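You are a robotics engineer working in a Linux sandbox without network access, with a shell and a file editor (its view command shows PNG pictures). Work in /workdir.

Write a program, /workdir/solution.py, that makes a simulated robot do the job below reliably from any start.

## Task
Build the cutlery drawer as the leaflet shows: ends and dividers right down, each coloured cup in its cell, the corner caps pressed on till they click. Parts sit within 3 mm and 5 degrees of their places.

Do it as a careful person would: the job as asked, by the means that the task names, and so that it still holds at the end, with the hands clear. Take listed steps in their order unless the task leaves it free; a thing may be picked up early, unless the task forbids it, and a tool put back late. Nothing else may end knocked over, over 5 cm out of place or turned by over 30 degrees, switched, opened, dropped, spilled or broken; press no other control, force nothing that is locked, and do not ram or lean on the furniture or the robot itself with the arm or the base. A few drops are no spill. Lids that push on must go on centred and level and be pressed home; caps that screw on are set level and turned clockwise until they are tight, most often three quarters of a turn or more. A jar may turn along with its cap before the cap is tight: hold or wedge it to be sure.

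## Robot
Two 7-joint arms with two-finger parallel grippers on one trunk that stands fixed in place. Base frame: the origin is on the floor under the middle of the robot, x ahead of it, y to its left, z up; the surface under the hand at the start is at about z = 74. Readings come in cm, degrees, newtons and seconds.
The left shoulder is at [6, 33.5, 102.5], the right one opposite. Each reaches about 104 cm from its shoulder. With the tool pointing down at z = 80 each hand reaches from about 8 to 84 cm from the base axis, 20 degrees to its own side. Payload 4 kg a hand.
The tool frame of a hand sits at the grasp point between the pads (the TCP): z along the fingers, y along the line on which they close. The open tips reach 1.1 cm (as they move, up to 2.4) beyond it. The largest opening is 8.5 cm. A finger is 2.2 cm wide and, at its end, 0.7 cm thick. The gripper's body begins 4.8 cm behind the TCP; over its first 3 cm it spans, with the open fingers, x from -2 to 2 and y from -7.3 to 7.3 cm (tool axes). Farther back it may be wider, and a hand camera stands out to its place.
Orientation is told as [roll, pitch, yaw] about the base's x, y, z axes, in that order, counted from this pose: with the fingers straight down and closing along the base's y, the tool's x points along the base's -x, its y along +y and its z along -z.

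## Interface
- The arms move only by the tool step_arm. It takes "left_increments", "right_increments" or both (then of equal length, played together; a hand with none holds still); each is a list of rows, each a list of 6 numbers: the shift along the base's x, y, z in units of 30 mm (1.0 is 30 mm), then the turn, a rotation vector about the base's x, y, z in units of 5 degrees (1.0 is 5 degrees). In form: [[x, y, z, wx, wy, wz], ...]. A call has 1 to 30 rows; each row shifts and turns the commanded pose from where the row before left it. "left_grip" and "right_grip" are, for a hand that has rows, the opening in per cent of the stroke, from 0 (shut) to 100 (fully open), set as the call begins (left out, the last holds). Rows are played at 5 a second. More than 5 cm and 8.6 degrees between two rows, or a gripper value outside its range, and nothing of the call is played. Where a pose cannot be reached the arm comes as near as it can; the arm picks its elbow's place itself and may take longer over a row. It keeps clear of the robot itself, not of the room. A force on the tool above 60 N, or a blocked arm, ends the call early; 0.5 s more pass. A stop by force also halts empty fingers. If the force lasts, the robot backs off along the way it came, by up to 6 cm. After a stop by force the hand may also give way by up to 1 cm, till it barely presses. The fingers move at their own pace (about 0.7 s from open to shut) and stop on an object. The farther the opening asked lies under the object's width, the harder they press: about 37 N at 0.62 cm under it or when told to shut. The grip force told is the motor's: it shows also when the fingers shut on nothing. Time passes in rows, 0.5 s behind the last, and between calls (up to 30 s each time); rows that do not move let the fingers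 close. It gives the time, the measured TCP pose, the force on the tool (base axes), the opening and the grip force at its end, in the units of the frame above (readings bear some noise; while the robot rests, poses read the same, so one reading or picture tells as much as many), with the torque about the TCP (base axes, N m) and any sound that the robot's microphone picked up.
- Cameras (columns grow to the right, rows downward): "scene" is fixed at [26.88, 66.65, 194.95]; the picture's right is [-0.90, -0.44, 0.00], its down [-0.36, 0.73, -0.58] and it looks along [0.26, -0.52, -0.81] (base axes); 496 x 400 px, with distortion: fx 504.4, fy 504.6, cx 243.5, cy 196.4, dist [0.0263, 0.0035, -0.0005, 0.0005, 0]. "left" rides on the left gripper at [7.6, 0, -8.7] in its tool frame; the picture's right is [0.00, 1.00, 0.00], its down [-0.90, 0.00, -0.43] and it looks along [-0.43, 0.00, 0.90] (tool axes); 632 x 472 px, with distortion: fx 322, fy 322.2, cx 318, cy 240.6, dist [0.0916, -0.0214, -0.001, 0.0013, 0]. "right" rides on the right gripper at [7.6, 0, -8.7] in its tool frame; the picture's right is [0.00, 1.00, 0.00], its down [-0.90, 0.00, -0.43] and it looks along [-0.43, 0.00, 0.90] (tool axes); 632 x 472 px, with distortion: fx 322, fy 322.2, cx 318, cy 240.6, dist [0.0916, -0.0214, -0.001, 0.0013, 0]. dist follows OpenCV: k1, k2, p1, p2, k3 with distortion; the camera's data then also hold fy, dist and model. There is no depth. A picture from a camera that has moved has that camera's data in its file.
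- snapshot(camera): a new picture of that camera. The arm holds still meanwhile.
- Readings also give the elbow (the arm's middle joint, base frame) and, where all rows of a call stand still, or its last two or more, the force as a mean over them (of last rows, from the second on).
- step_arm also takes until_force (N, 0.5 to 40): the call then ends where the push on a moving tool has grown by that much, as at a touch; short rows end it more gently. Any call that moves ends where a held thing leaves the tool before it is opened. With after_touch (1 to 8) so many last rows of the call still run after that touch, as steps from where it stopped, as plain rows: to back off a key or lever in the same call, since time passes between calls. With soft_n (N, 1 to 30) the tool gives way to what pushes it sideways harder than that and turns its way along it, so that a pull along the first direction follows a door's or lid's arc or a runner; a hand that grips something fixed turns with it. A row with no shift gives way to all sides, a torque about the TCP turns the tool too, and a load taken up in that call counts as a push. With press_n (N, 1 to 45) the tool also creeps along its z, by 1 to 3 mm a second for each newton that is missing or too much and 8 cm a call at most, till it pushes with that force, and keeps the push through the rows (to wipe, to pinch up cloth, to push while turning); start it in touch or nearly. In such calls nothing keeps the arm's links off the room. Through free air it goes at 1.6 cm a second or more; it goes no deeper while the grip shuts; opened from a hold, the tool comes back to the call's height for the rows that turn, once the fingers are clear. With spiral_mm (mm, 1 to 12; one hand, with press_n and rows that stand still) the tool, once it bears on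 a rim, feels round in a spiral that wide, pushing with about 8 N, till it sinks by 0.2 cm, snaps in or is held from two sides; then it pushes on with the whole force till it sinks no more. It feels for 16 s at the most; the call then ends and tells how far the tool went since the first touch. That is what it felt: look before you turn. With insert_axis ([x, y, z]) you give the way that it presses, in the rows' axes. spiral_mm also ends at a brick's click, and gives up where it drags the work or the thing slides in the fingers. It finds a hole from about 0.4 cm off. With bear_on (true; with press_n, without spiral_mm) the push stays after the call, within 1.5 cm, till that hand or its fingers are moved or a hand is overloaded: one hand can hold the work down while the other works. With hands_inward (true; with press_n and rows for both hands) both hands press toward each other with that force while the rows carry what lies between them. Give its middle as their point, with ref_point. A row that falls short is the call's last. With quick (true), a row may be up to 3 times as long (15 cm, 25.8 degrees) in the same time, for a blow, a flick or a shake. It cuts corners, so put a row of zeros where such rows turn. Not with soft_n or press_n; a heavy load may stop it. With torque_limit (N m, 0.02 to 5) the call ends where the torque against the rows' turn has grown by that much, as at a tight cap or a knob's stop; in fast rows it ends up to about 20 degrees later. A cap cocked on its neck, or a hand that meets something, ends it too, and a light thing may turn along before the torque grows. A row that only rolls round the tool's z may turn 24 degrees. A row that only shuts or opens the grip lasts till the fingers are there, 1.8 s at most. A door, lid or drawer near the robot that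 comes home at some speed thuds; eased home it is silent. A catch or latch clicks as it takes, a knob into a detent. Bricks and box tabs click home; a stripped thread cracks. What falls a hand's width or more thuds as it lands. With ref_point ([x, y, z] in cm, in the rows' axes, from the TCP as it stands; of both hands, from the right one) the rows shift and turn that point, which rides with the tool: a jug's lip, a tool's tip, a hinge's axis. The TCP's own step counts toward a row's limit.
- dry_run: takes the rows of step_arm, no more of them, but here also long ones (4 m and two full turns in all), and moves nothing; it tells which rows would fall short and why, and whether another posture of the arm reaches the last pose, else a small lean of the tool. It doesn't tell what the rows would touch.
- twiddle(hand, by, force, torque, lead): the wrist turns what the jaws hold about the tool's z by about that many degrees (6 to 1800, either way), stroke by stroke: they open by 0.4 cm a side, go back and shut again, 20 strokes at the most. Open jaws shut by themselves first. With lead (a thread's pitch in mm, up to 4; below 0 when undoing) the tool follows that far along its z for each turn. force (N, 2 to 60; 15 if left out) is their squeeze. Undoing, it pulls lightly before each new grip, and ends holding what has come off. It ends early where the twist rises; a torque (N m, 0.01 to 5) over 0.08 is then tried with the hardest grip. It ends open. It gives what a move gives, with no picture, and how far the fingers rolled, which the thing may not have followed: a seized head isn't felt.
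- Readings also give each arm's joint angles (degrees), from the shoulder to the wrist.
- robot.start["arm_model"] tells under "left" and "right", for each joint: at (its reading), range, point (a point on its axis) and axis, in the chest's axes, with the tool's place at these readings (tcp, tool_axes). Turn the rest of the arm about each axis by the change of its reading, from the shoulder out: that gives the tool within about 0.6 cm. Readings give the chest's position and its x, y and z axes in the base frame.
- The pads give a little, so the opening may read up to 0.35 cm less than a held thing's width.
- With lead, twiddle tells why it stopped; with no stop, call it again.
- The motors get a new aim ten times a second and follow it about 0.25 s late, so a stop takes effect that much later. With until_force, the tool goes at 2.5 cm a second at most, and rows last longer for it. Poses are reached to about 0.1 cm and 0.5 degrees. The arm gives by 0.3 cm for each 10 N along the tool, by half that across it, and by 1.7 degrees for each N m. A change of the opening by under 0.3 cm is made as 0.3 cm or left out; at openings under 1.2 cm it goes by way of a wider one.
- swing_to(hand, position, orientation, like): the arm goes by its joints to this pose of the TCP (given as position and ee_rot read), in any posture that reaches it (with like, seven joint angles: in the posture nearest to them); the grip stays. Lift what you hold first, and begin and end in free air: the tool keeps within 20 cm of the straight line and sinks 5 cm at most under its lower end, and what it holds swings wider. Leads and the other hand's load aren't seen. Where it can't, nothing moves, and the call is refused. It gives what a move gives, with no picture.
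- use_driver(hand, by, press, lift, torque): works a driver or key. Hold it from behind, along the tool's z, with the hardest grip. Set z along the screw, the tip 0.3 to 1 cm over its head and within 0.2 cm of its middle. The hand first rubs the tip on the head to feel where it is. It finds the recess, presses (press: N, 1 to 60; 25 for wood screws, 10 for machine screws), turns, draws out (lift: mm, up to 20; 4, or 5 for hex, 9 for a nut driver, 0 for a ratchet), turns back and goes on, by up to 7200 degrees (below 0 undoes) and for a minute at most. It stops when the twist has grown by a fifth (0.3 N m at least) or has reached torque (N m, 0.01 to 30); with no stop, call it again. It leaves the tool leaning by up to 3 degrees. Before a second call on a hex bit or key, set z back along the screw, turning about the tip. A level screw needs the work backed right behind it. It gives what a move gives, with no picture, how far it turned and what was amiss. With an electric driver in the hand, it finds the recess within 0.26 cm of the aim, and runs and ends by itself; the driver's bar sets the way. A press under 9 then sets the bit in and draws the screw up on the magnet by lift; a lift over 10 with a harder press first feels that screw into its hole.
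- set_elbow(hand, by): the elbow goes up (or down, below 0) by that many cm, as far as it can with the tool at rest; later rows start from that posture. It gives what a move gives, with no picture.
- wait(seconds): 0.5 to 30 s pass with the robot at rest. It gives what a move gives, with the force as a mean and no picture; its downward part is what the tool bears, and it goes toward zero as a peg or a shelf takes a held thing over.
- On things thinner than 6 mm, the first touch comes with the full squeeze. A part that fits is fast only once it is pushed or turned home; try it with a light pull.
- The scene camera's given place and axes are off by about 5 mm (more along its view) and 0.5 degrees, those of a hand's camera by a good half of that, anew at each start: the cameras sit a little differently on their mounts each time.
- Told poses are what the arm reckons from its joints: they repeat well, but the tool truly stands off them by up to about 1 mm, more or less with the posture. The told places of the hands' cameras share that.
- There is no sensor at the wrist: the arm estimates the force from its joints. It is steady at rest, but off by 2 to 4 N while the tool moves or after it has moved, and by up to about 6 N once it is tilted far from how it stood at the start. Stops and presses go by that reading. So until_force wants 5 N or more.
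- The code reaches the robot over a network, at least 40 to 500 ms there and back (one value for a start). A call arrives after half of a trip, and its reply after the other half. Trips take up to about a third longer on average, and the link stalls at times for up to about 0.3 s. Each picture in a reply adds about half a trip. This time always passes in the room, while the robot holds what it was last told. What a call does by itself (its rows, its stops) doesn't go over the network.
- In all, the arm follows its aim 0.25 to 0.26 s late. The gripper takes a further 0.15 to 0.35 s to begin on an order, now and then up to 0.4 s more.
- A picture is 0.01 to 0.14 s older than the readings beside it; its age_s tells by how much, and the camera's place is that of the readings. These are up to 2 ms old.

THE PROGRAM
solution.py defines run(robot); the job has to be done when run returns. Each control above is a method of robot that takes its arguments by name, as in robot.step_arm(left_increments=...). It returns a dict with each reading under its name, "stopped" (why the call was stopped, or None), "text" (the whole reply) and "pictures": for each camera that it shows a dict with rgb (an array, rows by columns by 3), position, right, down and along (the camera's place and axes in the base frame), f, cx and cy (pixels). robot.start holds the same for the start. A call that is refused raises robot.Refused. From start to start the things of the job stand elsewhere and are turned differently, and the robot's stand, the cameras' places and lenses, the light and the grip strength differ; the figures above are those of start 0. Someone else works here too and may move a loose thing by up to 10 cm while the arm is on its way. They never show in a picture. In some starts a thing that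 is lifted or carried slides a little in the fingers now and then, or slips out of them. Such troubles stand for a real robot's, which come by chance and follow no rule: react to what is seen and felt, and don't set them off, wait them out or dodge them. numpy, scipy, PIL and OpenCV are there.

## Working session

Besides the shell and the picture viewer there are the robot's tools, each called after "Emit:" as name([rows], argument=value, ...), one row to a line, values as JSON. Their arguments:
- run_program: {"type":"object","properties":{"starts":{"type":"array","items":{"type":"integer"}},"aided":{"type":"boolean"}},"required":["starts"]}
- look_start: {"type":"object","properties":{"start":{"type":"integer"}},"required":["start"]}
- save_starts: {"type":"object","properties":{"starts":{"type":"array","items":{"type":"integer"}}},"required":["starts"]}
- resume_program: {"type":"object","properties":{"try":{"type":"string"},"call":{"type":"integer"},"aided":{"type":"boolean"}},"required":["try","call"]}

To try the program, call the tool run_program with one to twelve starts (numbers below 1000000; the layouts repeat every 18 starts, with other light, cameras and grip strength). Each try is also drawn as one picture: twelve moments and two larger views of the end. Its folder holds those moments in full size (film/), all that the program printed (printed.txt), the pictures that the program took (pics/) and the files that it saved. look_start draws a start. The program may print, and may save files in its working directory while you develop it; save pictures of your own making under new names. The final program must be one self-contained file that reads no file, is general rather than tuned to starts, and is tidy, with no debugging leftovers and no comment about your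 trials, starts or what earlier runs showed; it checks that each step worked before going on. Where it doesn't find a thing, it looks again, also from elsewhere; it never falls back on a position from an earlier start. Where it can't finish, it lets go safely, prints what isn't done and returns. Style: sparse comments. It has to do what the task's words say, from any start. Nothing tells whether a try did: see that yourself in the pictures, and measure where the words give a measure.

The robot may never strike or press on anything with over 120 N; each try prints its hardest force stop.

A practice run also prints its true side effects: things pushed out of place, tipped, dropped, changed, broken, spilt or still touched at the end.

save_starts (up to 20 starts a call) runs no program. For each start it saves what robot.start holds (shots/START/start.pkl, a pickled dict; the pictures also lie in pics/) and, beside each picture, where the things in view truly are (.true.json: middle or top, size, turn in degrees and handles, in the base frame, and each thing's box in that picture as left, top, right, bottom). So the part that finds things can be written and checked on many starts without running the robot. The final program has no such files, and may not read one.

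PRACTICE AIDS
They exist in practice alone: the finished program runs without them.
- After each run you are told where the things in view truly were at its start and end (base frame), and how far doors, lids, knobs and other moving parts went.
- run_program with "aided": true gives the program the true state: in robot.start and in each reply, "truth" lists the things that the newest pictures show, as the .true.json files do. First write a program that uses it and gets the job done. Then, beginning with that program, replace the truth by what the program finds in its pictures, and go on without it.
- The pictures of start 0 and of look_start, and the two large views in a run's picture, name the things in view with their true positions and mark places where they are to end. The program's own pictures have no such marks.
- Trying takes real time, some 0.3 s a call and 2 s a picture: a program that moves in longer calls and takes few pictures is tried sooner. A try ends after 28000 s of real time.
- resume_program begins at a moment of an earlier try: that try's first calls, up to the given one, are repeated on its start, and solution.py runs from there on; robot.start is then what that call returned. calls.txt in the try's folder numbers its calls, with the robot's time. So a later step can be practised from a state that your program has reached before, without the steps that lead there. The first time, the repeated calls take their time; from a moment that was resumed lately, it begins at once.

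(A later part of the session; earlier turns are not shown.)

```bash
cd /workdir/dev; sed -n 1,280p src/g_job.py
```

```text
# ---------------------------------------------------------------- the job

AREA = ((18, 102), (-74, 66))
# target, heading, elevation and distance of the left hand's views; the right hand's are their mirror images
SURVEY = (((64, 12, 78), 15, 58, 44), ((54, 36, 76), 75, 66, 42), ((62, 30, 76), 180, 88, 43),
          ((42, 6, 75), -90, 80, 36), ((60, 12, 78), -90, 60, 44))
PARTS = [("front", "front")] + [(paint + " cup", paint) for paint in CUPS] + [("long divider", "long")] * 2 \
    + [("cross divider", "cross")] * 2 + [("back", "back")] + [("corner cap", "cap")] * 4
SEARCH = ((0, 62), (90, 58), (-90, 58), (180, 82), (45, 42), (-45, 42))
# sideways tries when a part catches on its way in
NUDGES = [(0, 0), (0, 0), (0.2, 0), (-0.2, 0), (0, 0.2), (0, -0.2), (0.38, 0), (-0.38, 0), (0, 0.38), (0, -0.38)]
VANTAGES = np.array([viewing((0, 0, 0), *way) for way in
                     np.random.default_rng(0).uniform((0, 22, 25, -45, -20), (360, 66, 50, 45, 20), (4000, 5))])
SEATED = 0.2
AT_SEAT = {False: (0.3, 0.3, 0.3, 2.0, 2.0, 2.0), True: (0.3, 0.3, 0.3, 2.0, 2.0, 0.1)}


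class Step:
    def __init__(self, name, paint, seat):
        self.name, self.paint, self.seat, self.part = name, paint, seat, None
        self.clicked, self.done = False, False


def steps_of(cups):
    return ([Step("the back", "back", shift(END_AT, 0, FLOOR) @ HALF_TURN), Step("the front", "front", shift(-END_AT, 0, FLOOR))]
            + [Step("a cross divider", "cross", shift(x, 0, FLOOR) @ turn(z=90)) for x in CROSS_AT[::-1]]
            + [Step("a long divider", "long", shift(0, y, FLOOR)) for y in (LONG_AT, -LONG_AT)]
            + [Step(f"the {paint} cup", paint, shift(15.1, y, FLOOR)) for paint, y in zip(cups, (6.4, 0, -6.4))]
            + [Step("a corner cap", "cap", shift(x, y, RIM)) for x in (PIN_X, -PIN_X) for y in (PIN_Y, -PIN_Y)])


def feet(thing):
    """The corners of the foot that goes into the seat."""
    if thing.kind == "cap":
        return np.zeros((1, 3))
    if thing.kind == "front":
        return np.array([(0, -9.65, 0), (0, 9.65, 0)])
    return thing.shape.corners[::2]


def press_spots(thing):
    """Where a fingertip may push a part down."""
    top = np.array(EDGES[thing.kind][0].point, float)
    if thing.kind == "cup":
        return [top + rot(Z * 90 * k) @ X * 2.67 for k in range(4)]
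    return [top + np.cross(EDGES[thing.kind][0].closing, Z) * along for along in ((8.7, -8.7) if thing.kind == "long" else (1.5, -1.5))]


def offset_from(thing, T):
    """How far the foot is above that pose, at most and at least, and how far beside it."""
    miss = apply(thing.T, feet(thing)) - apply(T, feet(thing))
    return miss[:, 2].max(), miss[:, 2].min(), np.linalg.norm(miss[:, :2], axis=1).max()


class Builder:
    def __init__(self, robot):
        self.things = []
        self.arms = [Arm(robot, hand, self.things) for hand in HANDS]
        self.arms[0].mate, self.arms[1].mate = self.arms[::-1]
        self.shell, self.steps, self.missing = None, [], []
        self.table = np.zeros((230, 230), np.uint8)

    def scene(self):
        return [t for t in self.things if not t.lost]

    def sweep(self, nudge=(0, 0, 0), swing=0):
        """Pictures of the whole table."""
        views = []
        for arm in self.arms:
            side = SIDE[arm.hand]
            arm.mate.park()
            for target, heading, elevation, distance in SURVEY:
                with contextlib.suppress(Trouble):
                    T = viewing(np.add(target, nudge) * (1, side, 1), (heading + swing) * side, elevation, distance)
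                    arm.travel(within_reach(arm.hand, T), OPEN)
                    views.append(arm.look())
        self.arms[1].park()
        return views

    def survey(self):
        self.shell = Thing("shell", "shell", None)
        leaflet = Thing("leaflet", "leaflet")
        parts = [Thing(name, "cup" if paint in CUPS else paint, None, paint=paint) for name, paint in PARTS]
        views, cups = [], None
        for nudge, swing in (((0, 0, 0), 0), ((-7, 6, 0), 25), ((4, -6, 0), -20)):
            views += self.sweep(nudge, swing)
            for view in views:
                if not view.camera.error.any():
                    find_pads(view)
                    fit([view], [], reaches=(3, 2), calibrate=True)
            learn_table(views)
            if not self.things and find(views, self.shell, [shift(z=TABLE)], [], AREA):
                fit(views, [self.shell], reaches=(4, 3, 2), calibrate=True)
                find_leaflet(views, leaflet, self.shell)
                self.things += [self.shell, leaflet]
            for part in parts:
                rest = shift(z=TABLE + 0.5 * (part.kind in ("long", "cross")))
                if self.things and part not in self.things and find(views, part, [rest], self.things, AREA):
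                    self.things.append(part)
            cups = self.things and read_plan(views, leaflet, self.things)
            if cups and all(part in self.things for part in parts):
                break
        if not cups:
            raise Trouble("the shell or the leaflet is not to be found")
        for kind, name in (("long", "long stand"), ("cross", "short stand")):
            dividers = [t for t in self.things if t.kind == kind]
            if dividers:
                self.things.append(Thing(name, name, None))
                find_stand(views, self.things[-1], dividers, self.things[:-1])
        fit(views, [t for t in self.things if t.kind in DABS], self.things, (3, 2, 2), calibrate=True)
        for t in self.things: dbg("found", t.name, t.T[:3, 3], yaw_of(t.T), evidence(views, t, self.things)[1])  # dbg
        dbg("cams", cups, [a.camera.error for a in self.arms])  # dbg
        corners = np.vstack([apply(t.T, t.shape.corners) for t in self.things if t is not leaflet])
        cv2.fillConvexPoly(self.table, cv2.convexHull(np.int32(np.c_[cells(corners)[::-1]])), 1)
        self.things += [part for part in parts if part not in self.things]
        self.steps = steps_of(cups)

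    def watch(self, arm, thing, depth=0.0, skip=0):
        """Takes the arm's camera to where it best pins down a thing, also once the other hand has lowered it."""
        mate, scene = arm.mate, self.scene()
        poses = pose(apply(thing.T, thing.shape.middle) - Z * depth / 2) @ VANTAGES
        taken = np.r_[balls(mate.hand, mate.T, mate.elbow), balls(mate.hand, raised(mate.T, -depth))]
        clear = (T for T in poses[strain(arm.hand, poses) < 3] if ball_gap(balls(arm.hand, T), taken) > 4.5)
        poses = [T for T in itertools.islice(clear, 110) if arm.room([T], OPEN) > 2.5]
        costs = np.array([strain(arm.hand, T) for T in poses])

        def doubts(what):
            own = insight(mate.imagine(mate.T), what, scene) if mate.load else 0
            return np.array([doubt(own + insight(arm.imagine(T), what, scene), what) for T in poses])

        for sunk in {0, depth}:
            with mate.supposed_at(raised(mate.T, -sunk)), mate.slack() if mate.load else thing.loosened(AT_SEAT[thing.kind == "cap"]):
                costs = costs + 4 * np.log(doubts(thing) + (doubts(self.shell) if sunk < depth else 0) + 0.01)
        if DEBUG: self.ranked = [(costs[i], poses[i]) for i in np.argsort(costs)]; return  # dbg
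        return any(arm.visit(poses[i]) for i in np.argsort(costs)[skip:skip + 12])

    def known(self, thing):
        return [t for t in self.scene() if t is not thing and t not in thing.riders]

    def search(self, thing):
        """Looks for a lost thing round where it last was, and then all over the table."""
        last, views, free = thing.T, [], [arm for arm in self.arms if not arm.load]
        thing.strayed = True

        def look_through(area, supports):
            rests = [shift(z=TABLE)] if thing is self.shell else tumbles(thing, supports)
            mark = find(views, thing, rests, self.known(thing), area, 12, thing is not self.shell) if len(views) > 1 else 0
            dbg("   search", len(STATES) - 1, len(views), thing.name, mark, *([apply(thing.T, thing.shape.middle), yaw_of(thing.T), tilt_of(thing.T)] if mark else []))  # dbg
            if mark and thing.kind == "back" and last is not None:
                thing.T = min((thing.T, flips(thing)[1]), key=lambda T: norm(gap(last, T)[3:]) + tilt_of(T))
            thing.T = thing.T if mark else last
            return mark

        if last is not None:
            centre = np.r_[apply(last, thing.shape.middle)[:2], TABLE + 2]
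            for arm in sorted(free, key=lambda a: norm(SHOULDER[a.hand] - centre)):
                arm.mate.park()
                views += [arm.look() for way in SEARCH if arm.visit(within_reach(arm.hand, viewing(centre, *way, 37)))]
                follow_knocks(views, self.known(thing), apply(shift(z=TABLE - last[2, 3]) @ last, thing.shape.skin[::9]))
                if look_through(centre[:2, None] + (-24, 24), (0, 1.5) if thing.kind not in ROUND else (0,)) > 0.75:
                    return
        if thing.lost and len(free) > 1:
            views += self.sweep(np.random.default_rng(len(thing.mishaps)).uniform(-5, 5, 3) * (1, 1, 0))
            look_through(AREA, (0, 1.5, 6.8))
        if thing.lost:
            thing.mishaps.append(np.eye(4))

    def confirm(self, views, thing, steady=True):
        before = thing.T
        if sum(len(outline(view, thing, self.scene())[0]) for view in views) < 12:
            return
        mark = track(views, thing, self.scene(), steady=steady)
        dbg("   seen", len(STATES) - 1, thing.name, thing.T[:3, 3], yaw_of(thing.T), mark)  # dbg
        if mark < ENOUGH.get(thing.kind, 0.5) - 0.1:
            thing.T, thing.lost = before, True
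            raise Trouble(f"the {thing.name} is not where it was")

    def close_on(self, arm, thing, grasp):
        arm.grip(max(0, grasp.width - (0.45 if thing.kind == "cup" else 0.8)))
        dbg("   gripped", arm.width, grasp.width)  # dbg
        if not -0.45 < arm.width - grasp.width < 0.3:
            raise Trouble(f"the grip on the {thing.name} failed")

    def pick(self, move, thing):
        arm, grasp = move.arm, move.grasp
        thing.T = move.start
        width = opening(thing.T @ grasp.T, grasp, self.known(thing))
        thing.mishaps.append(thing.T @ grasp.T)
        arm.mate.park()
        arm.travel(backed_off(thing.T @ grasp.T, 11), OPEN)
        self.confirm([arm.look()], thing)
        if thing.strayed and thing.kind in MOUTHS and turned_over([arm.last_view], thing, self.known(thing)):
            raise Trouble(f"the {thing.name} lies the other way round")
        try:
            arm.play([arm.T] * 2 + between(arm.T, backed_off(thing.T @ grasp.T, max(grasp.depth, 1) + 1.2), 1.5), width, until_force=8)
            self.confirm([arm.look()], thing)
            tool = thing.T @ grasp.T
            above = backed_off(tool, grasp.depth + 0.8)
            arm.play(between(arm.T, above, 0.5) + between(above, tool, 0.45) + [tool], until_force=7)
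            dbg("   round", gap(arm.T, tool))  # dbg
            if norm(gap(arm.T, tool)[:3]) > 0.35:
                raise Trouble(f"the fingers do not get round the {thing.name}")
            self.close_on(arm, thing, grasp)
        except Trouble:
            arm.grip(width)
            arm.line(backed_off(arm.T, grasp.depth + 2), 1.0)
            thing.lost = True
            raise
        thing.mishaps.pop()
        arm.take(thing, grasp)
        arm.line(backed_off(arm.T, 2.5), 0.8)

    def measure(self, arm, watched, play=0.0):
        """Finds the load in the fingers, and the shell if it has that much play, as the holding arm reckons."""
        thing, views = arm.load, [arm.look()] + ([arm.mate.look()] if watched else [])
        views[-1].sway, views[0].sway = (0.1, 0.1), (0.005, 0.005)
        shell, scene, before = self.shell, self.scene(), thing.T
        if thing.kind == "cap":
            thing.T, frame, spans = arm.T @ inv(arm.grasp.T), pose(thing.T[:3, 3]), (0, 0, 1.0, 0, 0, 0)
        else:
            frame, spans = arm.T @ shift(z=1), (1.0, 0, 1.4, 0, 8, 0)
        with arm.slack(), shell.loosened((play, play, 0.1, 0.12, 0.12, 4 * play)):
            shell.T = standing(*shell.T[:2, 3], yaw_of(shell.T))
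            if play > 0.5:
                self.confirm(views, shell, False)
            elif play:
                best_fit(views, [shell], scene)
            mark = track(views, thing, scene, frame, spans)
            best_fit(views, [thing] + [shell] * bool(play), scene)
        dbg("   in hand", mark, gap(before, thing.T), views[-1].error, shell.T[:3, 3])  # dbg
        if mark < 0.35:
            thing.T = before
            if thing.kind != "cap":
                raise Trouble(f"the {thing.name} is not to be seen in the fingers")
        arm.hold = inv(thing.T) @ arm.T

    def set_in(self, arm, place):
        """Lowers the load to a pose in the shell's axes, stage by stage under both cameras."""
        thing, nudges, goal = arm.load, iter(NUDGES[1:]), place
        entry = (PIN_TOP if thing.kind == "cap" else RIM) - goal[2, 3]
        stages = {"cap": (-0.9,), "cup": (entry - 2, 0), "long": (entry - 0.9, 3.1, 1.6, -0.35)}.get(thing.kind, (entry - 0.9, 2.5, -0.35))
        stopped, guided, tolerance, was, balks = False, False, 0.11, np.inf, 0

        def aim(height):
            T = raised(self.shell.T @ goal, height)
            if guided:
                T[:2, 3] = thing.T[:2, 3] + np.clip(T[:2, 3] - thing.T[:2, 3], -0.1, 0.1)
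            return T @ arm.hold

        arm.travel(aim(entry + 2.2))
        watched = self.watch(arm.mate, thing, entry + 1.6, 3 * len(thing.mishaps) - 3)
        for _ in range(26):
            # between its walls a part cannot be beside its place, whatever the little that shows of the shell says
            guided = thing.kind != "cap" and offset_from(thing, self.shell.T @ goal)[0] < entry - 0.5
            self.measure(arm, watched, 0.1 if guided else 1.0)
            high, low, aside = offset_from(thing, self.shell.T @ goal)
            dbg("   at", high, low, aside, gap(thing.T, self.shell.T @ goal))  # dbg
            balked = high > was - 0.3
            balks += balked
            if guided and high < (0.35 if thing.kind == "cup" else 0.14) + 0.1 * (stopped or balked) and aside < 1.0:
                return
            if not fits_in(self.shell.T @ place @ arm.hold, ((arm.width, 0),), self.known(thing), -0.1):
                raise Trouble(f"the {thing.name} has slid too far in the fingers")
            if balks > 5:
                break
            outside = low > entry - 0.25 or thing.kind == "cap"
            if low < entry + 0.3 and (outside or aside > 0.6 + 0.4 * guided):
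                arm.line(raised(arm.T, entry + 0.8 - low), 0.8)
                goal, guided = shift(*next(nudges, NUDGES[0])) @ place, False
                height = entry + 0.8
            elif outside and high < entry + 1.3 and aside < tolerance and high - low < 2 * tolerance:
                height = stages[0]
            elif outside:
                height, tolerance = entry + 0.8, tolerance + 0.025
            elif balked or stopped and not guided or high - low > (0.9 if thing.kind == "long" else 0.5):
                height = high + 0.9
            else:
                height = next(h for h in stages if h < low - 0.6 or h == stages[-1])
            if posture(arm.hand, aim(height))[0] > STRETCH + 0.7:
                raise Trouble(f"the place of the {thing.name} is out of reach")
```

```bash
cd /workdir/dev; sed -n 281,540p src/g_job.py; cat tail_inj.py; cat sub.py; cat res.py; cat sc.py
```

```text
            if height > high - 0.2 or height > entry:
                stopped, was = arm.line(aim(height), 0.8, 2), np.inf
                continue
            was = high
            brink = aim(min(low, max(height + 0.9, 0.9 if thing.kind == "cap" else 0.4)))
            stopped = arm.play(between(arm.T, brink, 0.45) + between(brink, aim(height), 0.15) + [aim(height)],
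                               until_force=12 if guided else 8)
            if thing.kind == "cap": dbg("   cap at", offset_from(thing, self.shell.T @ goal))  # dbg
            if thing.kind == "cap" and ("snap" in arm.heard or offset_from(thing, self.shell.T @ goal)[0] < 0.3):
                return
        raise Trouble(f"the {thing.name} does not go in")

    def let_go(self, arm):
        arm.load = None
        arm.grip(arm.grasp.width + LET_GO)
        clear = raised(arm.T, arm.grasp.depth + 1)
        arm.play(between(arm.T, clear, 0.8) + between(clear, within_reach(arm.hand, raised(arm.T, 9)), 2))

    def put_down(self, arm, T):
        thing = arm.load
        arm.travel(raised(T, 2.5) @ arm.hold)
        if thing.kind not in ROUND:
            with contextlib.suppress(Trouble):
                self.measure(arm, self.watch(arm.mate, thing))
        if thing.lost:
            raise Trouble(f"the {thing.name} slipped out")
        if not arm.line(raised(T, 1.0) @ arm.hold, 0.45, until_force=8):
            arm.line(raised(T, -0.3) @ arm.hold, 0.15, until_force=6)
        dbg("   down", gap(T, thing.T))  # dbg
        if not arm.grasp.seats:
            arm.line(raised(arm.T, 0.25), 0.15)
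        self.let_go(arm)
        thing.T, thing.lost = T, bool(not arm.grasp.seats or tilt_of(T) > 1)

    def hand_over(self, giver, T, grasp):
        """Passes the load to the other hand."""
        thing, taker = giver.load, giver.mate
        taker.park()
        giver.travel(T @ giver.hold)
        taker.travel(thing.T @ grasp.T @ shift(z=-10), OPEN)
        width = grasp.width + SLACKS[0]
        try:
            self.measure(giver, True)
            tool = thing.T @ grasp.T
            taker.play([taker.T] * 3 + between(taker.T, tool @ shift(z=-grasp.depth - 2), 1.2), width, until_force=8)
            taker.line(tool, 0.5, until_force=7)
            dbg("   round", gap(taker.T, tool))  # dbg
            if norm(gap(taker.T, tool)[:3]) > 0.5:
                raise Trouble(f"the fingers do not get round the {thing.name}")
            self.close_on(taker, thing, grasp)
        except Trouble:
            taker.grip(width)
            taker.line(T @ grasp.T @ shift(z=-10), 1.2)
            raise
        giver.load = None
        taker.take(thing, grasp)
        giver.grip(giver.grasp.width + 1.5)
        giver.line(giver.T @ shift(z=-10), 1.2)
        giver.park()

    def inspect(self, views, thing, seat):
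        """Finds a part at its seat; tells how far above and beside it it is."""
        shell, scene = self.shell, self.scene()
        for view in views:
            view.sway = (0.07, 0.07)
        with shell.loosened((1, 1, 0.1, 0.12, 0.12, 4)), thing.loosened(AT_SEAT[thing.kind == "cap"]):
            self.confirm(views, shell, False)
            thing.T = shell.T @ seat
            mark = track(views, thing, scene, thing.T, (0.4, 0.4, 2.2 if thing.kind == "cup" else 1.2, 0, 0, 0))
            best_fit(views, [shell, thing], scene)
        high, _, aside = offset_from(thing, shell.T @ seat)
        dbg("   inspect", thing.name, mark, high, aside, gap(shell.T @ seat, thing.T))  # dbg
        return (high, aside) if mark > 0.35 else (np.inf, np.inf)

    def bear_on(self, arm, touch, forces):
        """Pushes down at a pose, harder each time, till there is a click or the tips slide; gives the push."""
        arm.play([arm.T] * 3 + between(arm.T, raised(touch, 0.9), 1.0) + [raised(touch, 0.9)], 0)
        idle = arm.force
        arm.line(raised(touch, -0.8), 0.15, until_force=8)
        dbg("   touched", gap(touch, arm.T)[:3], arm.force)  # dbg
        for force in forces:
            slid = gap(touch, arm.T)
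            if "snap" in arm.heard or norm(slid[:2]) > 0.4 or slid[2] < -2.5 or arm.play([arm.T] * 8, press_n=force, insert_axis=[0, 0, -1]):
                break
            dbg("   pressed", force, gap(touch, arm.T)[:3], arm.force)  # dbg
        push = idle - arm.force
        arm.line(raised(arm.T, 1.8), 0.6)
        return push

    def press(self, thing, spot, forces):
        """Pushes down on a spot of a part with the shut fingertips; tells whether it clicked."""
        options = []
        for arm, twist, lean, heading in itertools.product(self.arms, range(0, 360, 90), (0, 12, 18, 24, 32), range(-45, 46, 15)):
            R = rot(Z * heading) @ rot(Y * -lean) @ rot(Z * twist) @ DOWN
            hold = pose(R=R) @ shift(*-np.r_[np.clip(-R[2, :2] / 0.15, -1, 1) * (0.95, 0.6), tip_reach(0)])
            tool = pose(apply(thing.T, spot)) @ hold
            options.append((effort(arm, tool, thing.mishaps) - 4 * R[2, 1] ** 2 + lean / 10 + 0.3 * arm.parked(), arm, hold))
        for cost, arm, hold in sorted(options, key=lambda o: o[0]):
            if cost < np.inf and fits_in(pose(apply(thing.T, spot)) @ hold, ((0, 0), (0, 3)), self.known(thing), 0.2):
                break
        else:
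            raise Trouble(f"the {thing.name} cannot be pressed")
        thing.mishaps.append(pose(apply(thing.T, spot)) @ hold)
        arm.travel(pose(apply(thing.T, spot) + Z * 7) @ hold, 4.5)
        self.confirm([arm.look()], self.shell)
        touch, arm.heard = pose(apply(thing.T, spot)) @ hold, ""
        if thing.kind == "cap" and hold[2, 2] > -0.99:
            # a tip's edge tilts the cap unless the arm's slanting push is aimed through the pin
            push = self.bear_on(arm, shift(*-0.4 * unit(hold[:2, 2])) @ touch, (15,))
            slant = push[:2] / max(-push[2], 10)
            touch = shift(*-unit(slant) * min(norm(slant), 0.55)) @ touch
            dbg("   slant", slant)  # dbg
        if "snap" not in arm.heard:
            self.bear_on(arm, touch, forces)
        arm.line(within_reach(arm.hand, raised(touch, 8)))
        arm.grip(OPEN)
        return "snap" in arm.heard

    def next_move(self, step):
        """The part to use for a step, and what to do with it first."""
        for thing in self.things:
            if thing.lost and len(thing.mishaps) < 12 and (thing.T is not None and thing not in self.missing or thing is self.shell):
                self.search(thing)
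                self.missing += [thing] * thing.lost
        if self.shell.lost:
            raise Trouble("the shell is not to be found")
        loose = [arm.load for arm in self.arms if arm.load] or [t for t in self.things if t.paint == step.paint and t.seat is None]
        if all(t.lost for t in loose):
            self.search(loose[0])
        planners, goals = [Planner(self.arms, t) for t in loose if not t.lost], release_poses(loose[0], self.shell.T @ step.seat)
        if not planners:
            raise Trouble(f"the {loose[0].name} is not to be found")
        move, planner = min(((p.plan(goals, self.table), p) for p in planners), key=lambda m: m[0].cost)
        if move.cost == np.inf and planner.holder:
            move = planner.put_away(self.table)
        dbg(" plan", step.name, move.cost, move.arm.hand, move.end, move.grasp.width, move.goal is not None and move.goal[:3, 3])  # dbg
        if move.cost == np.inf:
            planner.thing.lost = not planner.holder
            raise Trouble(f"there is no way to bring the {planner.thing.name} to its place")
        return planner.thing, move

    def bring(self, step):
        """Gets a part to the step's seat, with fresh grips on the way if one grip cannot do."""
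        for _ in range(7):
            thing, move = self.next_move(step)
            arm, place = move.arm, inv(self.shell.T) @ move.goal
            if not arm.load:
                self.pick(move, thing)
            thing.mishaps.append(move.goal @ arm.hold)
            arm.heard = ""
            if move.end == "seat":
                self.set_in(arm, place)
                self.let_go(arm)
            elif move.end == "table":
                self.put_down(arm, move.goal)
            else:
                self.hand_over(arm, move.goal, move.onward)
            thing.mishaps.pop()
            if move.end == "seat":
                step.part, step.clicked = thing, "snap" in arm.heard
                step.seat = thing.seat = min(alike(thing, step.seat), key=lambda T: norm(gap(T, place)[3:]))
                self.shell.riders.append(thing)
                return
        raise Trouble(f"the {thing.name} does not get to its place")

    def settle(self, step):
        """Makes sure that the step's part is right down, and a cap clicked on."""
        thing = step.part
        for attempt in range(4):
            near = [arm for arm in self.arms if not arm.parked()]
            if attempt or not near:
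                near = [arm for arm in self.arms if self.watch(arm, thing, skip=2 * attempt)]
            high, aside = self.inspect([arm.look() for arm in near], thing, step.seat)
            if high < np.inf:
                thing.seat = inv(self.shell.T) @ thing.T
            if high < (0.45 if thing.kind == "cap" else SEATED) and aside < 0.3 and (thing.kind != "cap" or step.clicked):
                thing.seat = thing.seat if thing.kind == "cup" else step.seat
                thing.T, step.done = self.shell.T @ thing.seat, True
                return
            if thing.kind == "cap" and high < 0.45 and aside < 0.4:
                thing.seat = raised(step.seat, 0.1)
                step.clicked = self.press(thing, Z * 1.3, (24, 31, 38, 45))
            elif attempt and thing.kind != "cap" and high < 2.5 and aside < 0.5:
                self.press(thing, max(press_spots(thing), key=lambda spot: apply(thing.T, spot)[2]), (8 + 6 * attempt,))
            elif attempt:
                break
        if thing.kind == "cap" and high < 0.45 and aside < 0.3:
            raise Trouble(f"the {thing.name} has not clicked")
        self.shell.riders.remove(thing)
        step.part, thing.seat, thing.lost = None, None, True
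        raise Trouble(f"the {thing.name} is not in its place")

    def carry_out(self, step):
        for _ in range(9):
            checkpoint(self, step)  # dbg
            try:
                if self.shell.lost:
                    self.search(self.shell)
                if not step.part:
                    self.bring(step)
                self.settle(step)
                return True
            except Trouble as trouble:
                print(f"Trying again with {step.name}: {trouble}.")
                dbg("!!", trouble)  # dbg
        return False

    def build(self):
        for step in self.steps:
            if not step.done and not self.carry_out(step) and step.paint in ("back", "front", "cross", "long"):
                break

    def withdraw(self):
        """Puts down what is still held and takes both hands away."""
        for arm in self.arms:
            with contextlib.suppress(Trouble):
                if arm.load:
                    move = Planner(self.arms, arm.load).put_away(self.table)
                    if move.cost < np.inf:
                        self.put_down(arm, move.goal)
        for arm in self.arms:
            with contextlib.suppress(Trouble):
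                arm.park()

    def review(self):
        """A last look at the whole drawer; tells whether a part has to be seen to again."""
        views = []
        for arm in self.arms:
            side = SIDE[arm.hand]
            poses = [viewing(self.shell.T[:3, 3] + (0, aside * side, 6), heading * side, elevation, 46)
                     for aside, heading, elevation in itertools.product((15, 20), (-10, 15, 35), (45, 55))]
            if any(map(arm.visit, sorted(poses, key=lambda T: strain(arm.hand, T)))):
                views.append(arm.look())
        self.confirm(views, self.shell, False)
        for step in self.steps: dbg("   review", step.name, step.done and np.round(evidence(views, step.part, self.scene()), 2))  # dbg
        amiss = [step for step in self.steps if step.done and evidence(views, step.part, self.scene())[0] < -12]
        for step in amiss:
            step.done = False
        return bool(amiss)


def run(robot):
    builder = Builder(robot)
    try:
        builder.survey()
        builder.build()
        builder.withdraw()
        if builder.review():
            builder.build()
            builder.withdraw()
    except Trouble as trouble:
        print(f"Not done: {trouble}.")
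        builder.withdraw()
    for step in builder.steps:
        if not step.done:
            print(f"Not done: {step.name} is not in its place.")


def run(robot):
    import traceback
    b = Builder(robot); b.survey()
    rng = np.random.default_rng(int(abs(b.shell.T[0, 3]) * 1000))
    real_travel, todo = Arm.travel, []

    def travel(self, goal, width=None):
        if self.load and todo and todo[-1] == self.load.paint:
            todo.pop()
            path = self.route(goal, self.width)
            if path and len(path) > 8:
                n = int(rng.integers(3, len(path) - 2))
                self.play(path[:n - 2]); thing = self.load; self.load = None
                self.play(path[n - 2:n + 2], self.width + 0.7)
                self.load = thing; self.put(self.T); dbg('    injected', n, len(path)); self.drop()
        real_travel(self, goal, width)

    Arm.travel = travel
    for step in b.steps[:6]:
        todo[:] = [step.paint]
        try:
            ok = b.carry_out(step)
        except Exception:
            ok = False; dbg(traceback.format_exc())
        print(step.name, ok)
        if not ok: b.withdraw()
    b.withdraw()
def sub(f,a,b):
    s=open(f).read(); assert s.count(a)==1,(f,s.count(a),a); open(f,'w').write(s.replace(a,b))
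def between_marks(f,a,z,b):
    s=open(f).read(); i=s.index(a); j=s.index(z,i) if z else len(s); open(f,'w').write(s[:i]+b+s[j:])
A,B,C,D,E,F,G=['src/'+n+'.py' for n in 'a_base b_shapes c_fit d_find e_arms f_plan g_job'.split()]
# usage: res.py RUN VIEWINDEX body.py  -> builds ../solution.py that resumes at that snapshot; prints the call number
import sys,pickle,base64,os,glob,numpy as np
run,i,body=sys.argv[1],int(sys.argv[2]),sys.argv[3]
ST,MK=pickle.load(open(f'../runs/{run}/state.pkl','rb'))
calls=[l.split() for l in open(f'../runs/{run}/calls.txt')]
call=[c for c in calls if c[-1]=='snapshot'][i]
cams={}
for s in ST[:i+40]:
    if s['hand'] not in cams or s is ST[i] or s['hand']!=ST[i]['hand']: cams[s['hand']]=(s['error'],s['tone'])
mark=[m for m in MK if m['clock']<=float(call[1])][-1]
blob=base64.b64encode(pickle.dumps(dict(s=ST[i],cams=cams,spots=mark['spots'],step=mark['step']))).decode()
open('tail_res.py','w').write(f'''

def restore(robot):
    import base64
    d=pickle.loads(base64.b64decode("{blob}"))
    b=Builder(robot); s=d['s']
    for f in s['things']:
        t=Thing(f['name'],f['kind'],f['T'],paint=f['paint']); t.lost=bool(f['lost']); t.seat=f['seat']; b.things.append(t)
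        if f['rider']: b.things[0].riders.append(t)
    b.shell=b.things[0]; b.table=d['spots']; b.steps=steps_of(CUPS); b.at=d['step']
    for a in b.arms:
        a.camera.error,a.camera.table_tone=d['cams'][a.hand]
        a.look()
        if a.hand==s['hand'] and s['load'] is not None:
            t=b.things[s['load']]; g=min(grasps(t.kind),key=lambda g:norm(gap(g.T,s['hold'])/(1,1,1,10,10,10))); a.take(t,g); a.hold=s['hold']; a.squeezed=a.width
    for st in b.steps[:b.at]:
        c=[t for t in b.shell.riders if t.paint==st.paint]
        if c: st.part=min(c,key=lambda t:norm(t.seat[:3,3]-st.seat[:3,3])); st.done=st.clicked=True; st.seat=st.part.seat
    return b
'''+open(body).read())
os.system('./mk.sh tail_res.py'); print('call',call,'step',mark['step'])
# brief of runs: python3 sc.py 031
import sys,glob,re
for d in sorted(glob.glob('../runs/'+sys.argv[1]+'*')):
    L=open(d+'/log.txt').read().split('\n'); print('#####',d[8:],'layout',int(d.split('start')[1])%18,'snaps',sum('snap' in l for l in L),[l for l in L if l.startswith('==')][-1])
    step='';n=0;cf=0;seen={};shown=0
    for k,l in enumerate(L):
        if l.startswith('=='):
            if (n>8 or cf>20) and shown<40: print('   ',step,'measures',n,'cannot',cf); shown+=1
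            step=l[:26];n=0;cf=0
        n+=l.startswith('   at'); cf+='cannot follow' in l
        if re.search(r'!!|search|miss| short \[|blocked|limit|unwound|Traceback|Error|shove',l) or l.startswith(' plan') and ' seat ' not in l:
            key=re.sub(r'[-\d.\s]','',l); seen[key]=seen.get(key,0)+1
            if seen[key]<=3 and shown<40: print('  ',k,re.sub(r'\s+',' ',l.strip())[:130]); shown+=1
    r=[float(re.search(r'\[ *(\S+)',l).group(1)) for l in L if 'review' in l and '[' in l]
    print('   review min',min(r or [0]),len(r))
```

```bash
cd /workdir/dev; cat rep.py v1.py q2.py d1.py q1.py; ls ../runs | tail -32; grep -n "search\|!!" ../runs/038_start2/log.txt | cut -c1-150 | head -40
```

```text
exec(open('off.py').read())
def load(run):
    global ST,MK,FILES
    d=glob.glob('../runs/'+run)[0]
    ST,MK=pickle.load(open(d+'/state.pkl','rb'))
    FILES=[f for f in sorted(glob.glob(d+'/pics/*.png'),key=lambda f:int(os.path.basename(f).split('_')[0])) if not os.path.basename(f).startswith('000')]
    return len(ST),len(FILES)
def thaw(fr):
    W=[]
    for s in fr:
        t=Thing(s['name'],s['kind'],s['T'],paint=s['paint']); t.lost=s['lost']; t.seat=s['seat']; W.append(t)
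    for t,s in zip(W,fr):
        if s['rider']: W[0].riders.append(t)
    return W
def view(i):
    s=ST[i]; c=Camera(); c.error=s['error']; c.table_tone=s['tone']
    v=View(loadpic(FILES[i]),c,s['width']); v.blockers=[(hand_shape(round(s['mate'][1],1)),s['mate'][0],0.3)]
    return v
def crop(v,things,scene,at,size=150,scale=3):
    im=overlay(v,things,scene,scale)[::-1,::-1]; u=(v.project(np.array([at]))[0][0]*scale).astype(int); h=int(size*scale/2)
    im=cv2.copyMakeBorder(im,h,h,h,h,cv2.BORDER_CONSTANT); u=np.clip(u,0,(632*scale-1,472*scale-1)).astype(int)
    return np.ascontiguousarray(im[u[1]:u[1]+2*h,u[0]:u[0]+2*h][::-1,::-1])
exec(open('rep.py').read())
class R: start=None
def rebuild(i):
    s=ST[i]; b=Builder.__new__(Builder); b.things=thaw(s['things']); b.shell=b.things[0]; b.arms=[]
    for h in HANDS:
        a=Arm.__new__(Arm); a.hand=h; a.things=b.things; a.load=None; a.last_view=view(i); b.arms.append(a)
        a.T,a.width=(a.last_view.tool,s['width']) if h==s['hand'] else s['mate']; a.elbow=posture(h,a.T)[3]
    b.arms[0].mate,b.arms[1].mate=b.arms[::-1]
    a=b.arms[HANDS.index(s['hand'])]
    if s['load'] is not None: a.load=b.things[s['load']]; a.hold=s['hold']
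    return b,a
if __name__=='__main__':
  DEBUG=True
  for run in sys.argv[1:]:
    load(run); last=None
    for i,s in enumerate(ST):
        if s['load'] is not None and s['load']!=last:
            last=s['load']; b,a=rebuild(i); t=a.load; t0=time.time()
            depth=t.T[2,3]-TABLE-(7.5 if t.kind=='cap' else 0.8)-0.6
            b.watch(a.mate,t,depth); used=time.time()-t0
            def info(T):
                d=[]
                for sunk in (0,depth):
                    with a.supposed_at(raised(a.T,-sunk)),a.slack(): d.append(doubt(sum(insight(v,t,b.scene()) for v in (a.imagine(a.T),a.mate.imagine(T))),t))
                e=(T@MOUNT); d.append(doubt(sum(insight(v,b.shell,b.scene()) for v in (a.imagine(a.T),a.mate.imagine(T))),b.shell)); return 'az %4.0f el %2.0f d %2.0f strain %.1f doubt %.3f %.3f shell %.3f'%(wrap(np.degrees(np.arctan2(e[1,2],e[0,2]))-yaw_of(b.shell.T)),np.degrees(np.arcsin(-e[2,2])),norm(e[:3,3]-t.T[:3,3]),strain(a.mate.hand,T),*d)
            print(i,t.name,a.hand,'%.1fs'%used,len(b.ranked),'| was',info(a.mate.T),'| now',info(b.ranked[0][1]) if b.ranked else None)
# replay a search: q2.py RUN "[views]" name
exec(open('rep.py').read())
DEBUG=True
load(sys.argv[1]); idx=eval(sys.argv[2]); views=[view(i) for i in idx]
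W=thaw(ST[idx[-1]]['things']); t=[x for x in W if x.lost and x.T is not None and x.name==sys.argv[3]][0]
known=[x for x in W if not x.lost]; c=apply(t.T,t.shape.middle)
t0=time.time()
m=find(views,t,tumbles(t,(0,1.5) if t.kind not in ROUND else (0,)),known,c[:2,None]+(-24,24),12,True)
print(m,apply(t.T,t.shape.middle),yaw_of(t.T),tilt_of(t.T),time.time()-t0)
exec(open('rep.py').read())
DEBUG=len(sys.argv)>3
ims=[]
for s in eval(sys.argv[1]):
    load(f'025_start{s}'); done={}
    for k,at,a,b in pickle.load(open(f'../runs/025_start{s}/drops.pkl','rb')):
        W=thaw(ST[a]['things']); t=W[k]
        if t.kind not in sys.argv[2].split(',') and sys.argv[2]!='all': continue
        for j,T in done.items(): W[j].T=T; W[j].lost=False
        vs=[view(i) for i in range(a,b)]; known=[w for w in W if not w.lost]; t0=time.time()
        B=[w.T for w in known]; follow_knocks(vs,known,apply(standing(*at[:2,3],yaw_of(at)),t.shape.skin[::9])); print([(w.name,w.lost,gap(b,w.T).round(1)) for w,b in zip(known,B) if w.T is not b or w.lost] or '',end=''); known=[w for w in known if not w.lost]
        ok=find(vs,t,tumbles(t,(0,1.5) if t.kind in('long','cross','back') else (0,)),known,at[:2,3,None]+(-22,22),12,True)
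        if ok: done[k]=t.T
        print(s,a,t.name,ok,round(t.score,2),apply(t.T,t.shape.middle).round(1),round(yaw_of(t.T)),round(tilt_of(t.T)),'t',round(time.time()-t0,1),flush=True)
        c=apply(t.T,t.shape.middle); v=max(vs,key=lambda v:len(outline(v,t,known)[0])); sz={'cap':50,'cup':130,'long':380}.get(t.kind,260)
        im=cv2.resize(crop(v,[t],known+[t],c,sz,200/sz),(200,200)); cv2.putText(im,f'{s} {a} {t.score:.2f} {tilt_of(t.T):.0f}',(3,15),0,0.5,(255,0,0),1); ims.append(im)
        if ok: pickle.dump((freeze(W),k),open(f'/tmp/fell_{s}_{a}.pkl','wb'))
sheet(ims,min(8,len(ims)),'../pics/z'+os.environ.get('Z','')+'.png')
exec(open('rep.py').read())
load(sys.argv[1]); ims=[]
at=eval(sys.argv[3]); size=int(sys.argv[4]) if len(sys.argv)>4 else 130
for i in eval(sys.argv[2]):
    v=view(i); im=v.picture['rgb'].astype(np.uint8); u=v.project(np.array([at],float))[0][0].astype(int); h=size//2
    im=cv2.copyMakeBorder(im,h,h,h,h,cv2.BORDER_CONSTANT); u=np.clip(u,0,(631,471))
    c=cv2.resize(im[u[1]:u[1]+2*h,u[0]:u[0]+2*h][::-1,::-1],(330,330),interpolation=cv2.INTER_CUBIC); cv2.putText(c,str(i),(5,20),0,0.7,(255,0,0),2); ims.append(c)
while len(ims)%4: ims.append(ims[0]*0)
cv2.imwrite('../pics/z.png',np.vstack([np.hstack(ims[i:i+4]) for i in range(0,len(ims),4)])[...,::-1])
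031_start57
031_start58
031_start59
032_start60
032_start61
032_start62
032_start63
032_start64
032_start65
033_start66
033_start67
033_start68
033_start69
033_start70
033_start71
034_start68
034_start72
034_start73
034_start74
034_start75
034_start76
036_start74
037_start36
037_start37
037_start39
037_start40
037_start43
037_start44
038_start0
038_start1
038_start2
038_start3
27:!! the back slipped out
29:   search 26 5 back 0.88 [ 59.57 -29.17  78.05] 11.51 174.73
58:!! the front slipped out
60:   search 48 6 front 0.96 [54.48 24.03 76.65] -107.53 58.25
96:!! the cross divider slipped out
99:   search 76 6 cross divider 0.64 [ 40.01 -16.29  76.49] -91.39 17.01
100:   search 81 11 cross divider 0.0
101:   search 91 21 cross divider 0.8 [ 34.74 -13.64  77.16] 89.25 176.3
153:!! the cross divider does not go in
174:!! the cross divider has slid too far in the fingers
233:!! the cross divider does not go in
289:!! the cross divider does not go in
345:!! the cross divider does not go in
394:!! the cross divider does not go in
453:!! the cross divider does not go in
481:!! the cross divider has slid too far in the fingers
493:!! the cross divider slipped out
495:   search 337 6 cross divider 0.67 [37.51 -7.81 79.51] 88.63 115.36
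496:   search 343 12 cross divider 0.0
497:   search 353 22 cross divider 0.0
499:!! there is no way to bring the cross divider to its place
501:   search 359 6 cross divider 0.8 [35.66 -6.54 77.47] -91.36 167.95
503:!! there is no way to bring the cross divider to its place
505:   search 364 5 cross divider 0.0
507:   search 370 11 cross divider 0.73 [35.21 -9.41 77.45] 88.63 5.26
509:!! there is no way to bring the cross divider to its place
511:   search 376 6 cross divider 0.0
513:   search 382 12 cross divider 0.0
514:   search 392 22 cross divider 0.0
515:   search 398 6 cross divider 0.9 [39.69 -3.39 77.38] 88.47 178.11
517:!! there is no way to bring the cross divider to its place
520:   search 403 5 cross divider 0.0
522:   search 408 10 cross divider 0.0
523:   search 418 20 cross divider 0.0
524:!! the cross divider is not to be found
527:   search 423 5 cross divider 0.0
529:   search 428 10 cross divider 0.0
530:   search 438 20 cross divider 0.67 [39.7 -3.4 77.2] 88.84 179.05
532:!! there is no way to bring the cross divider to its place
535:   search 443 5 cross divider 0.0
```

```bash
cd /workdir/dev; rm -rf /tmp/src_v3e; cp -r src /tmp/src_v3e; cat off.py | head -30; ls ../runs | grep 025; diff -rq src /tmp/src_v3d
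```

```text
# offline helpers: exec the sources, load survey data with truth
import os
os.environ['OMP_NUM_THREADS']='1'; os.environ['OPENBLAS_NUM_THREADS']='1'
import glob
exec(''.join(open(f).read() for f in ['src/a_base.py','dbghead.py']+sorted(glob.glob('src/[b-z]_*.py'))))
exec(open('dbg.py').read())
cv2.setNumThreads(1)
KIND={'drawer shell':'shell','drawer back':'back','cutlery drawer front':'front','cross divider':'cross','long divider':'long','drawer cup':'cup','corner cap':'cap','long stand':'long stand','short stand':'short stand'}
SURVEYS=sorted(glob.glob('../runs/01[89]_*')+glob.glob('../runs/020_*'),key=lambda d:int(d.split('start')[1])%18)
def truth(layout):
    th={}
    for f in sorted(glob.glob(f'../shots/{layout}/pics/*.true.json')):
        for t in json.load(open(f))['things']: th[(t['name'],tuple(t['centre']))]=t
    out=[]
    for a in th.values():
        k=KIND[a['name']]; T=standing(a['centre'][0],a['centre'][1],a['yaw'],a['foot_top_z'][0])
        if k=='front': T=T@shift(2.9)
        out.append(Thing(k,k,T))
    return out
def survey_views(d,first=1):
    cams={h:Camera() for h in HANDS}; vs=[]
    for f in sorted(glob.glob(d+'/pics/*.png')):
        h=f.split('_')[-1][:-4]
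        if h=='scene' or int(os.path.basename(f)[:3])<first: continue
        vs.append(View(loadpic(f),cams[h],8.5)); vs[-1].file=f
        if not cams[h].error.any(): find_pads(vs[-1]); fit(vs[-1:],[],reaches=(3,2),calibrate=True)
    return vs[:8] if first else vs[:10]
025_start2
025_start3
025_start4
025_start5
025_start7
025_start8
Files src/b_shapes.py and /tmp/src_v3d/b_shapes.py differ
Files src/c_fit.py and /tmp/src_v3d/c_fit.py differ
Files src/d_find.py and /tmp/src_v3d/d_find.py differ
Files src/e_arms.py and /tmp/src_v3d/e_arms.py differ
Files src/f_plan.py and /tmp/src_v3d/f_plan.py differ
Files src/g_job.py and /tmp/src_v3d/g_job.py differ
```

```bash
cd /workdir/dev; (Z=a timeout 550 python3 d1.py "[2,3,4]" all > /tmp/d1a_base.txt 2>&1 &) ; Z=b timeout 550 python3 d1.py "[5,7,8]" all > /tmp/d1b_base.txt 2>&1; sleep 5; cat /tmp/d1a_base.txt /tmp/d1b_base.txt | cut -c1-130
```

```text
2 24 corner cap 0.0 0.26 [17.9 16.2 75. ] -91 90 t 11.7
2 32 corner cap 0.8987374610861294 0.9 [39.1 21.3 74.7] -7 0 t 6.7
2 40 corner cap 0.8532816944541511 0.85 [ 52.6 -19.7  75.3] 2 0 t 11.4
2 48 teal cup 0.7931114799619239 0.79 [45.8 42.8 77.3] 67 0 t 5.6
2 55 red cup 0.8395938109232101 0.84 [60.1 34.8 77.1] 106 0 t 10.0
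2 62 cross divider 0.8386410934571715 0.84 [ 62.  -44.8  77.2] -172 9 t 17.3
2 69 long divider 0.7935874772409185 0.79 [ 39.5 -11.6  77.2] -91 1 t 27.9
2 77 back 0.9396759041871887 0.94 [ 64.2 -35.1  77.3] -81 180 t 15.6
3 14 corner cap 0.9142497380364853 0.91 [59.8 10.4 74.6] 5 180 t 7.2
3 22 corner cap 0.8823359936515056 0.88 [36.5 25.8 74.6] -6 0 t 7.1
3 30 corner cap 0.9271872830811796 0.93 [ 50.  -49.2  74.6] -4 180 t 7.1
3 37 teal cup 0.9224952400410996 0.92 [55.4 47.4 76.7] 81 90 t 6.7
4 14 corner cap 0.88844308765809 0.89 [47.9  8.8 74.6] -9 0 t 7.5
4 22 corner cap 0.8620157212028088 0.86 [33.6  4.5 74.6] -6 0 t 6.6
4 29 corner cap 0.8815734989648033 0.88 [ 49.7 -39.5  74.7] 3 0 t 5.8
4 36 teal cup 0.7951650198927221 0.8 [43.9 24.7 77.3] 121 0 t 19.1
4 44 red cup 0.944735058638115 0.94 [57.2 22.7 76.7] 9 90 t 6.1
4 51 cross divider 0.9318122120957876 0.93 [ 57.8 -50.6  77.2] 14 0 t 9.1
4 59 long divider 0.941889811060735 0.94 [ 40.3 -17.2  78. ] -90 8 t 16.8
4 67 back 0.9213091767355458 0.92 [ 61.8 -42.7  77.3] -92 180 t 17.9
[('red cup', True, array([ -0.5,   2. ,  -0.1,  -1.1,  -1.7, -16.1]))]4 74 front 0.9361931356304063 0.94 [61.  24.7 76.9] 83 127 t
5 24 corner cap 0.902406947418366 0.9 [ 42.6 -48.7  74.7] 8 0 t 7.1
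5 32 corner cap 0.8188242087034576 0.82 [38.4 34.6 74.6] -1 0 t 6.4
[('corner cap', False, array([-0.3, -0.4, -0. ,  3.1, -5.6, -8.8]))]5 39 teal cup 0.7957015202699933 0.8 [39.6 39.2 76.9] 16 1 t 1
[('corner cap', False, array([-0.3, -0.4, -0. ,  1.4, -3.6, 13.2]))]5 46 red cup 0.9407396807394833 0.94 [39.9 25.7 76.7] 140 90 t
5 53 cross divider 0.913304992803397 0.91 [ 60.  -30.5  76.8] -171 0 t 10.0
5 60 long divider 0.948303873499604 0.95 [ 35.2 -10.3  77.2] -87 8 t 16.3
5 70 front 0.9190817194911567 0.92 [60.9 31.8 76.6] -87 58 t 17.3
7 14 corner cap 0.9016856474307305 0.9 [32.6 16.6 74.7] -11 180 t 6.9
7 22 corner cap 0.8897845219589186 0.89 [ 38.  -26.6  74.6] -17 0 t 6.3
7 29 corner cap 0.8806145652805933 0.88 [ 31.3 -21.7  75. ] 51 90 t 13.4
[('front', False, array([ 0.1, -0.2, -0.1, -0.1, -0. , -0. ]))]7 37 teal cup 0.7685390912953949 0.77 [39.9 52.3 77.3] 116 0 t 21.1
7 45 red cup 0.8718126030383143 0.87 [58.2 49.3 76.7] -1 90 t 6.6
[('cross divider', False, array([ 0. ,  0.2, -0. ,  7.9,  1.1,  0.7]))]7 52 cross divider 0.8056791291791174 0.81 [ 65.3 -34.4  76
[('corner cap', False, array([-0.2, -0.1, -0.1,  0.3, -8.3,  2.7]))]7 59 long divider 0.9372969536677958 0.94 [38.5 -7.2 77.2] -86
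[('cross divider', False, array([-0. , -0.3,  0. , -0. ,  0. , -2.3])), ('cross divider', False, array([ 0. ,  0.2, -0. ,  7.9,  1
7 73 front 0.9488703403456591 0.95 [47.2 37.1 76.6] -80 58 t 16.2
8 14 corner cap 0.8557139083462884 0.86 [34.3 15.  74.6] -5 0 t 7.2
8 22 corner cap 0.0 0.2 [ 21.1 -23.1  75. ] -79 90 t 10.2
8 29 corner cap 0.8620915882350748 0.86 [46.9 13.2 75. ] -152 90 t 11.5
8 38 red cup 0.9082904163891804 0.91 [48.4 39.7 77.3] 152 0 t 8.1
8 46 cross divider 0.9406058794584731 0.94 [ 58.4 -38.1  77.2] 173 8 t 10.9
[('corner cap', True, array([0., 0., 0., 0., 0., 0.]))]8 53 long divider 0.6812477696899943 0.68 [45.2 -6.4 76.8] -92 22 t 23.5
8 61 back 0.9467918046545389 0.95 [ 54.8 -30.1  75.1] -92 96 t 7.6
[('long divider', False, array([ 0. ,  0. , -0.1, -0.2, -1.9, -0.1])), ('corner cap', False, array([-0. ,  0. , -0. , -4.1,  4.2, 
```

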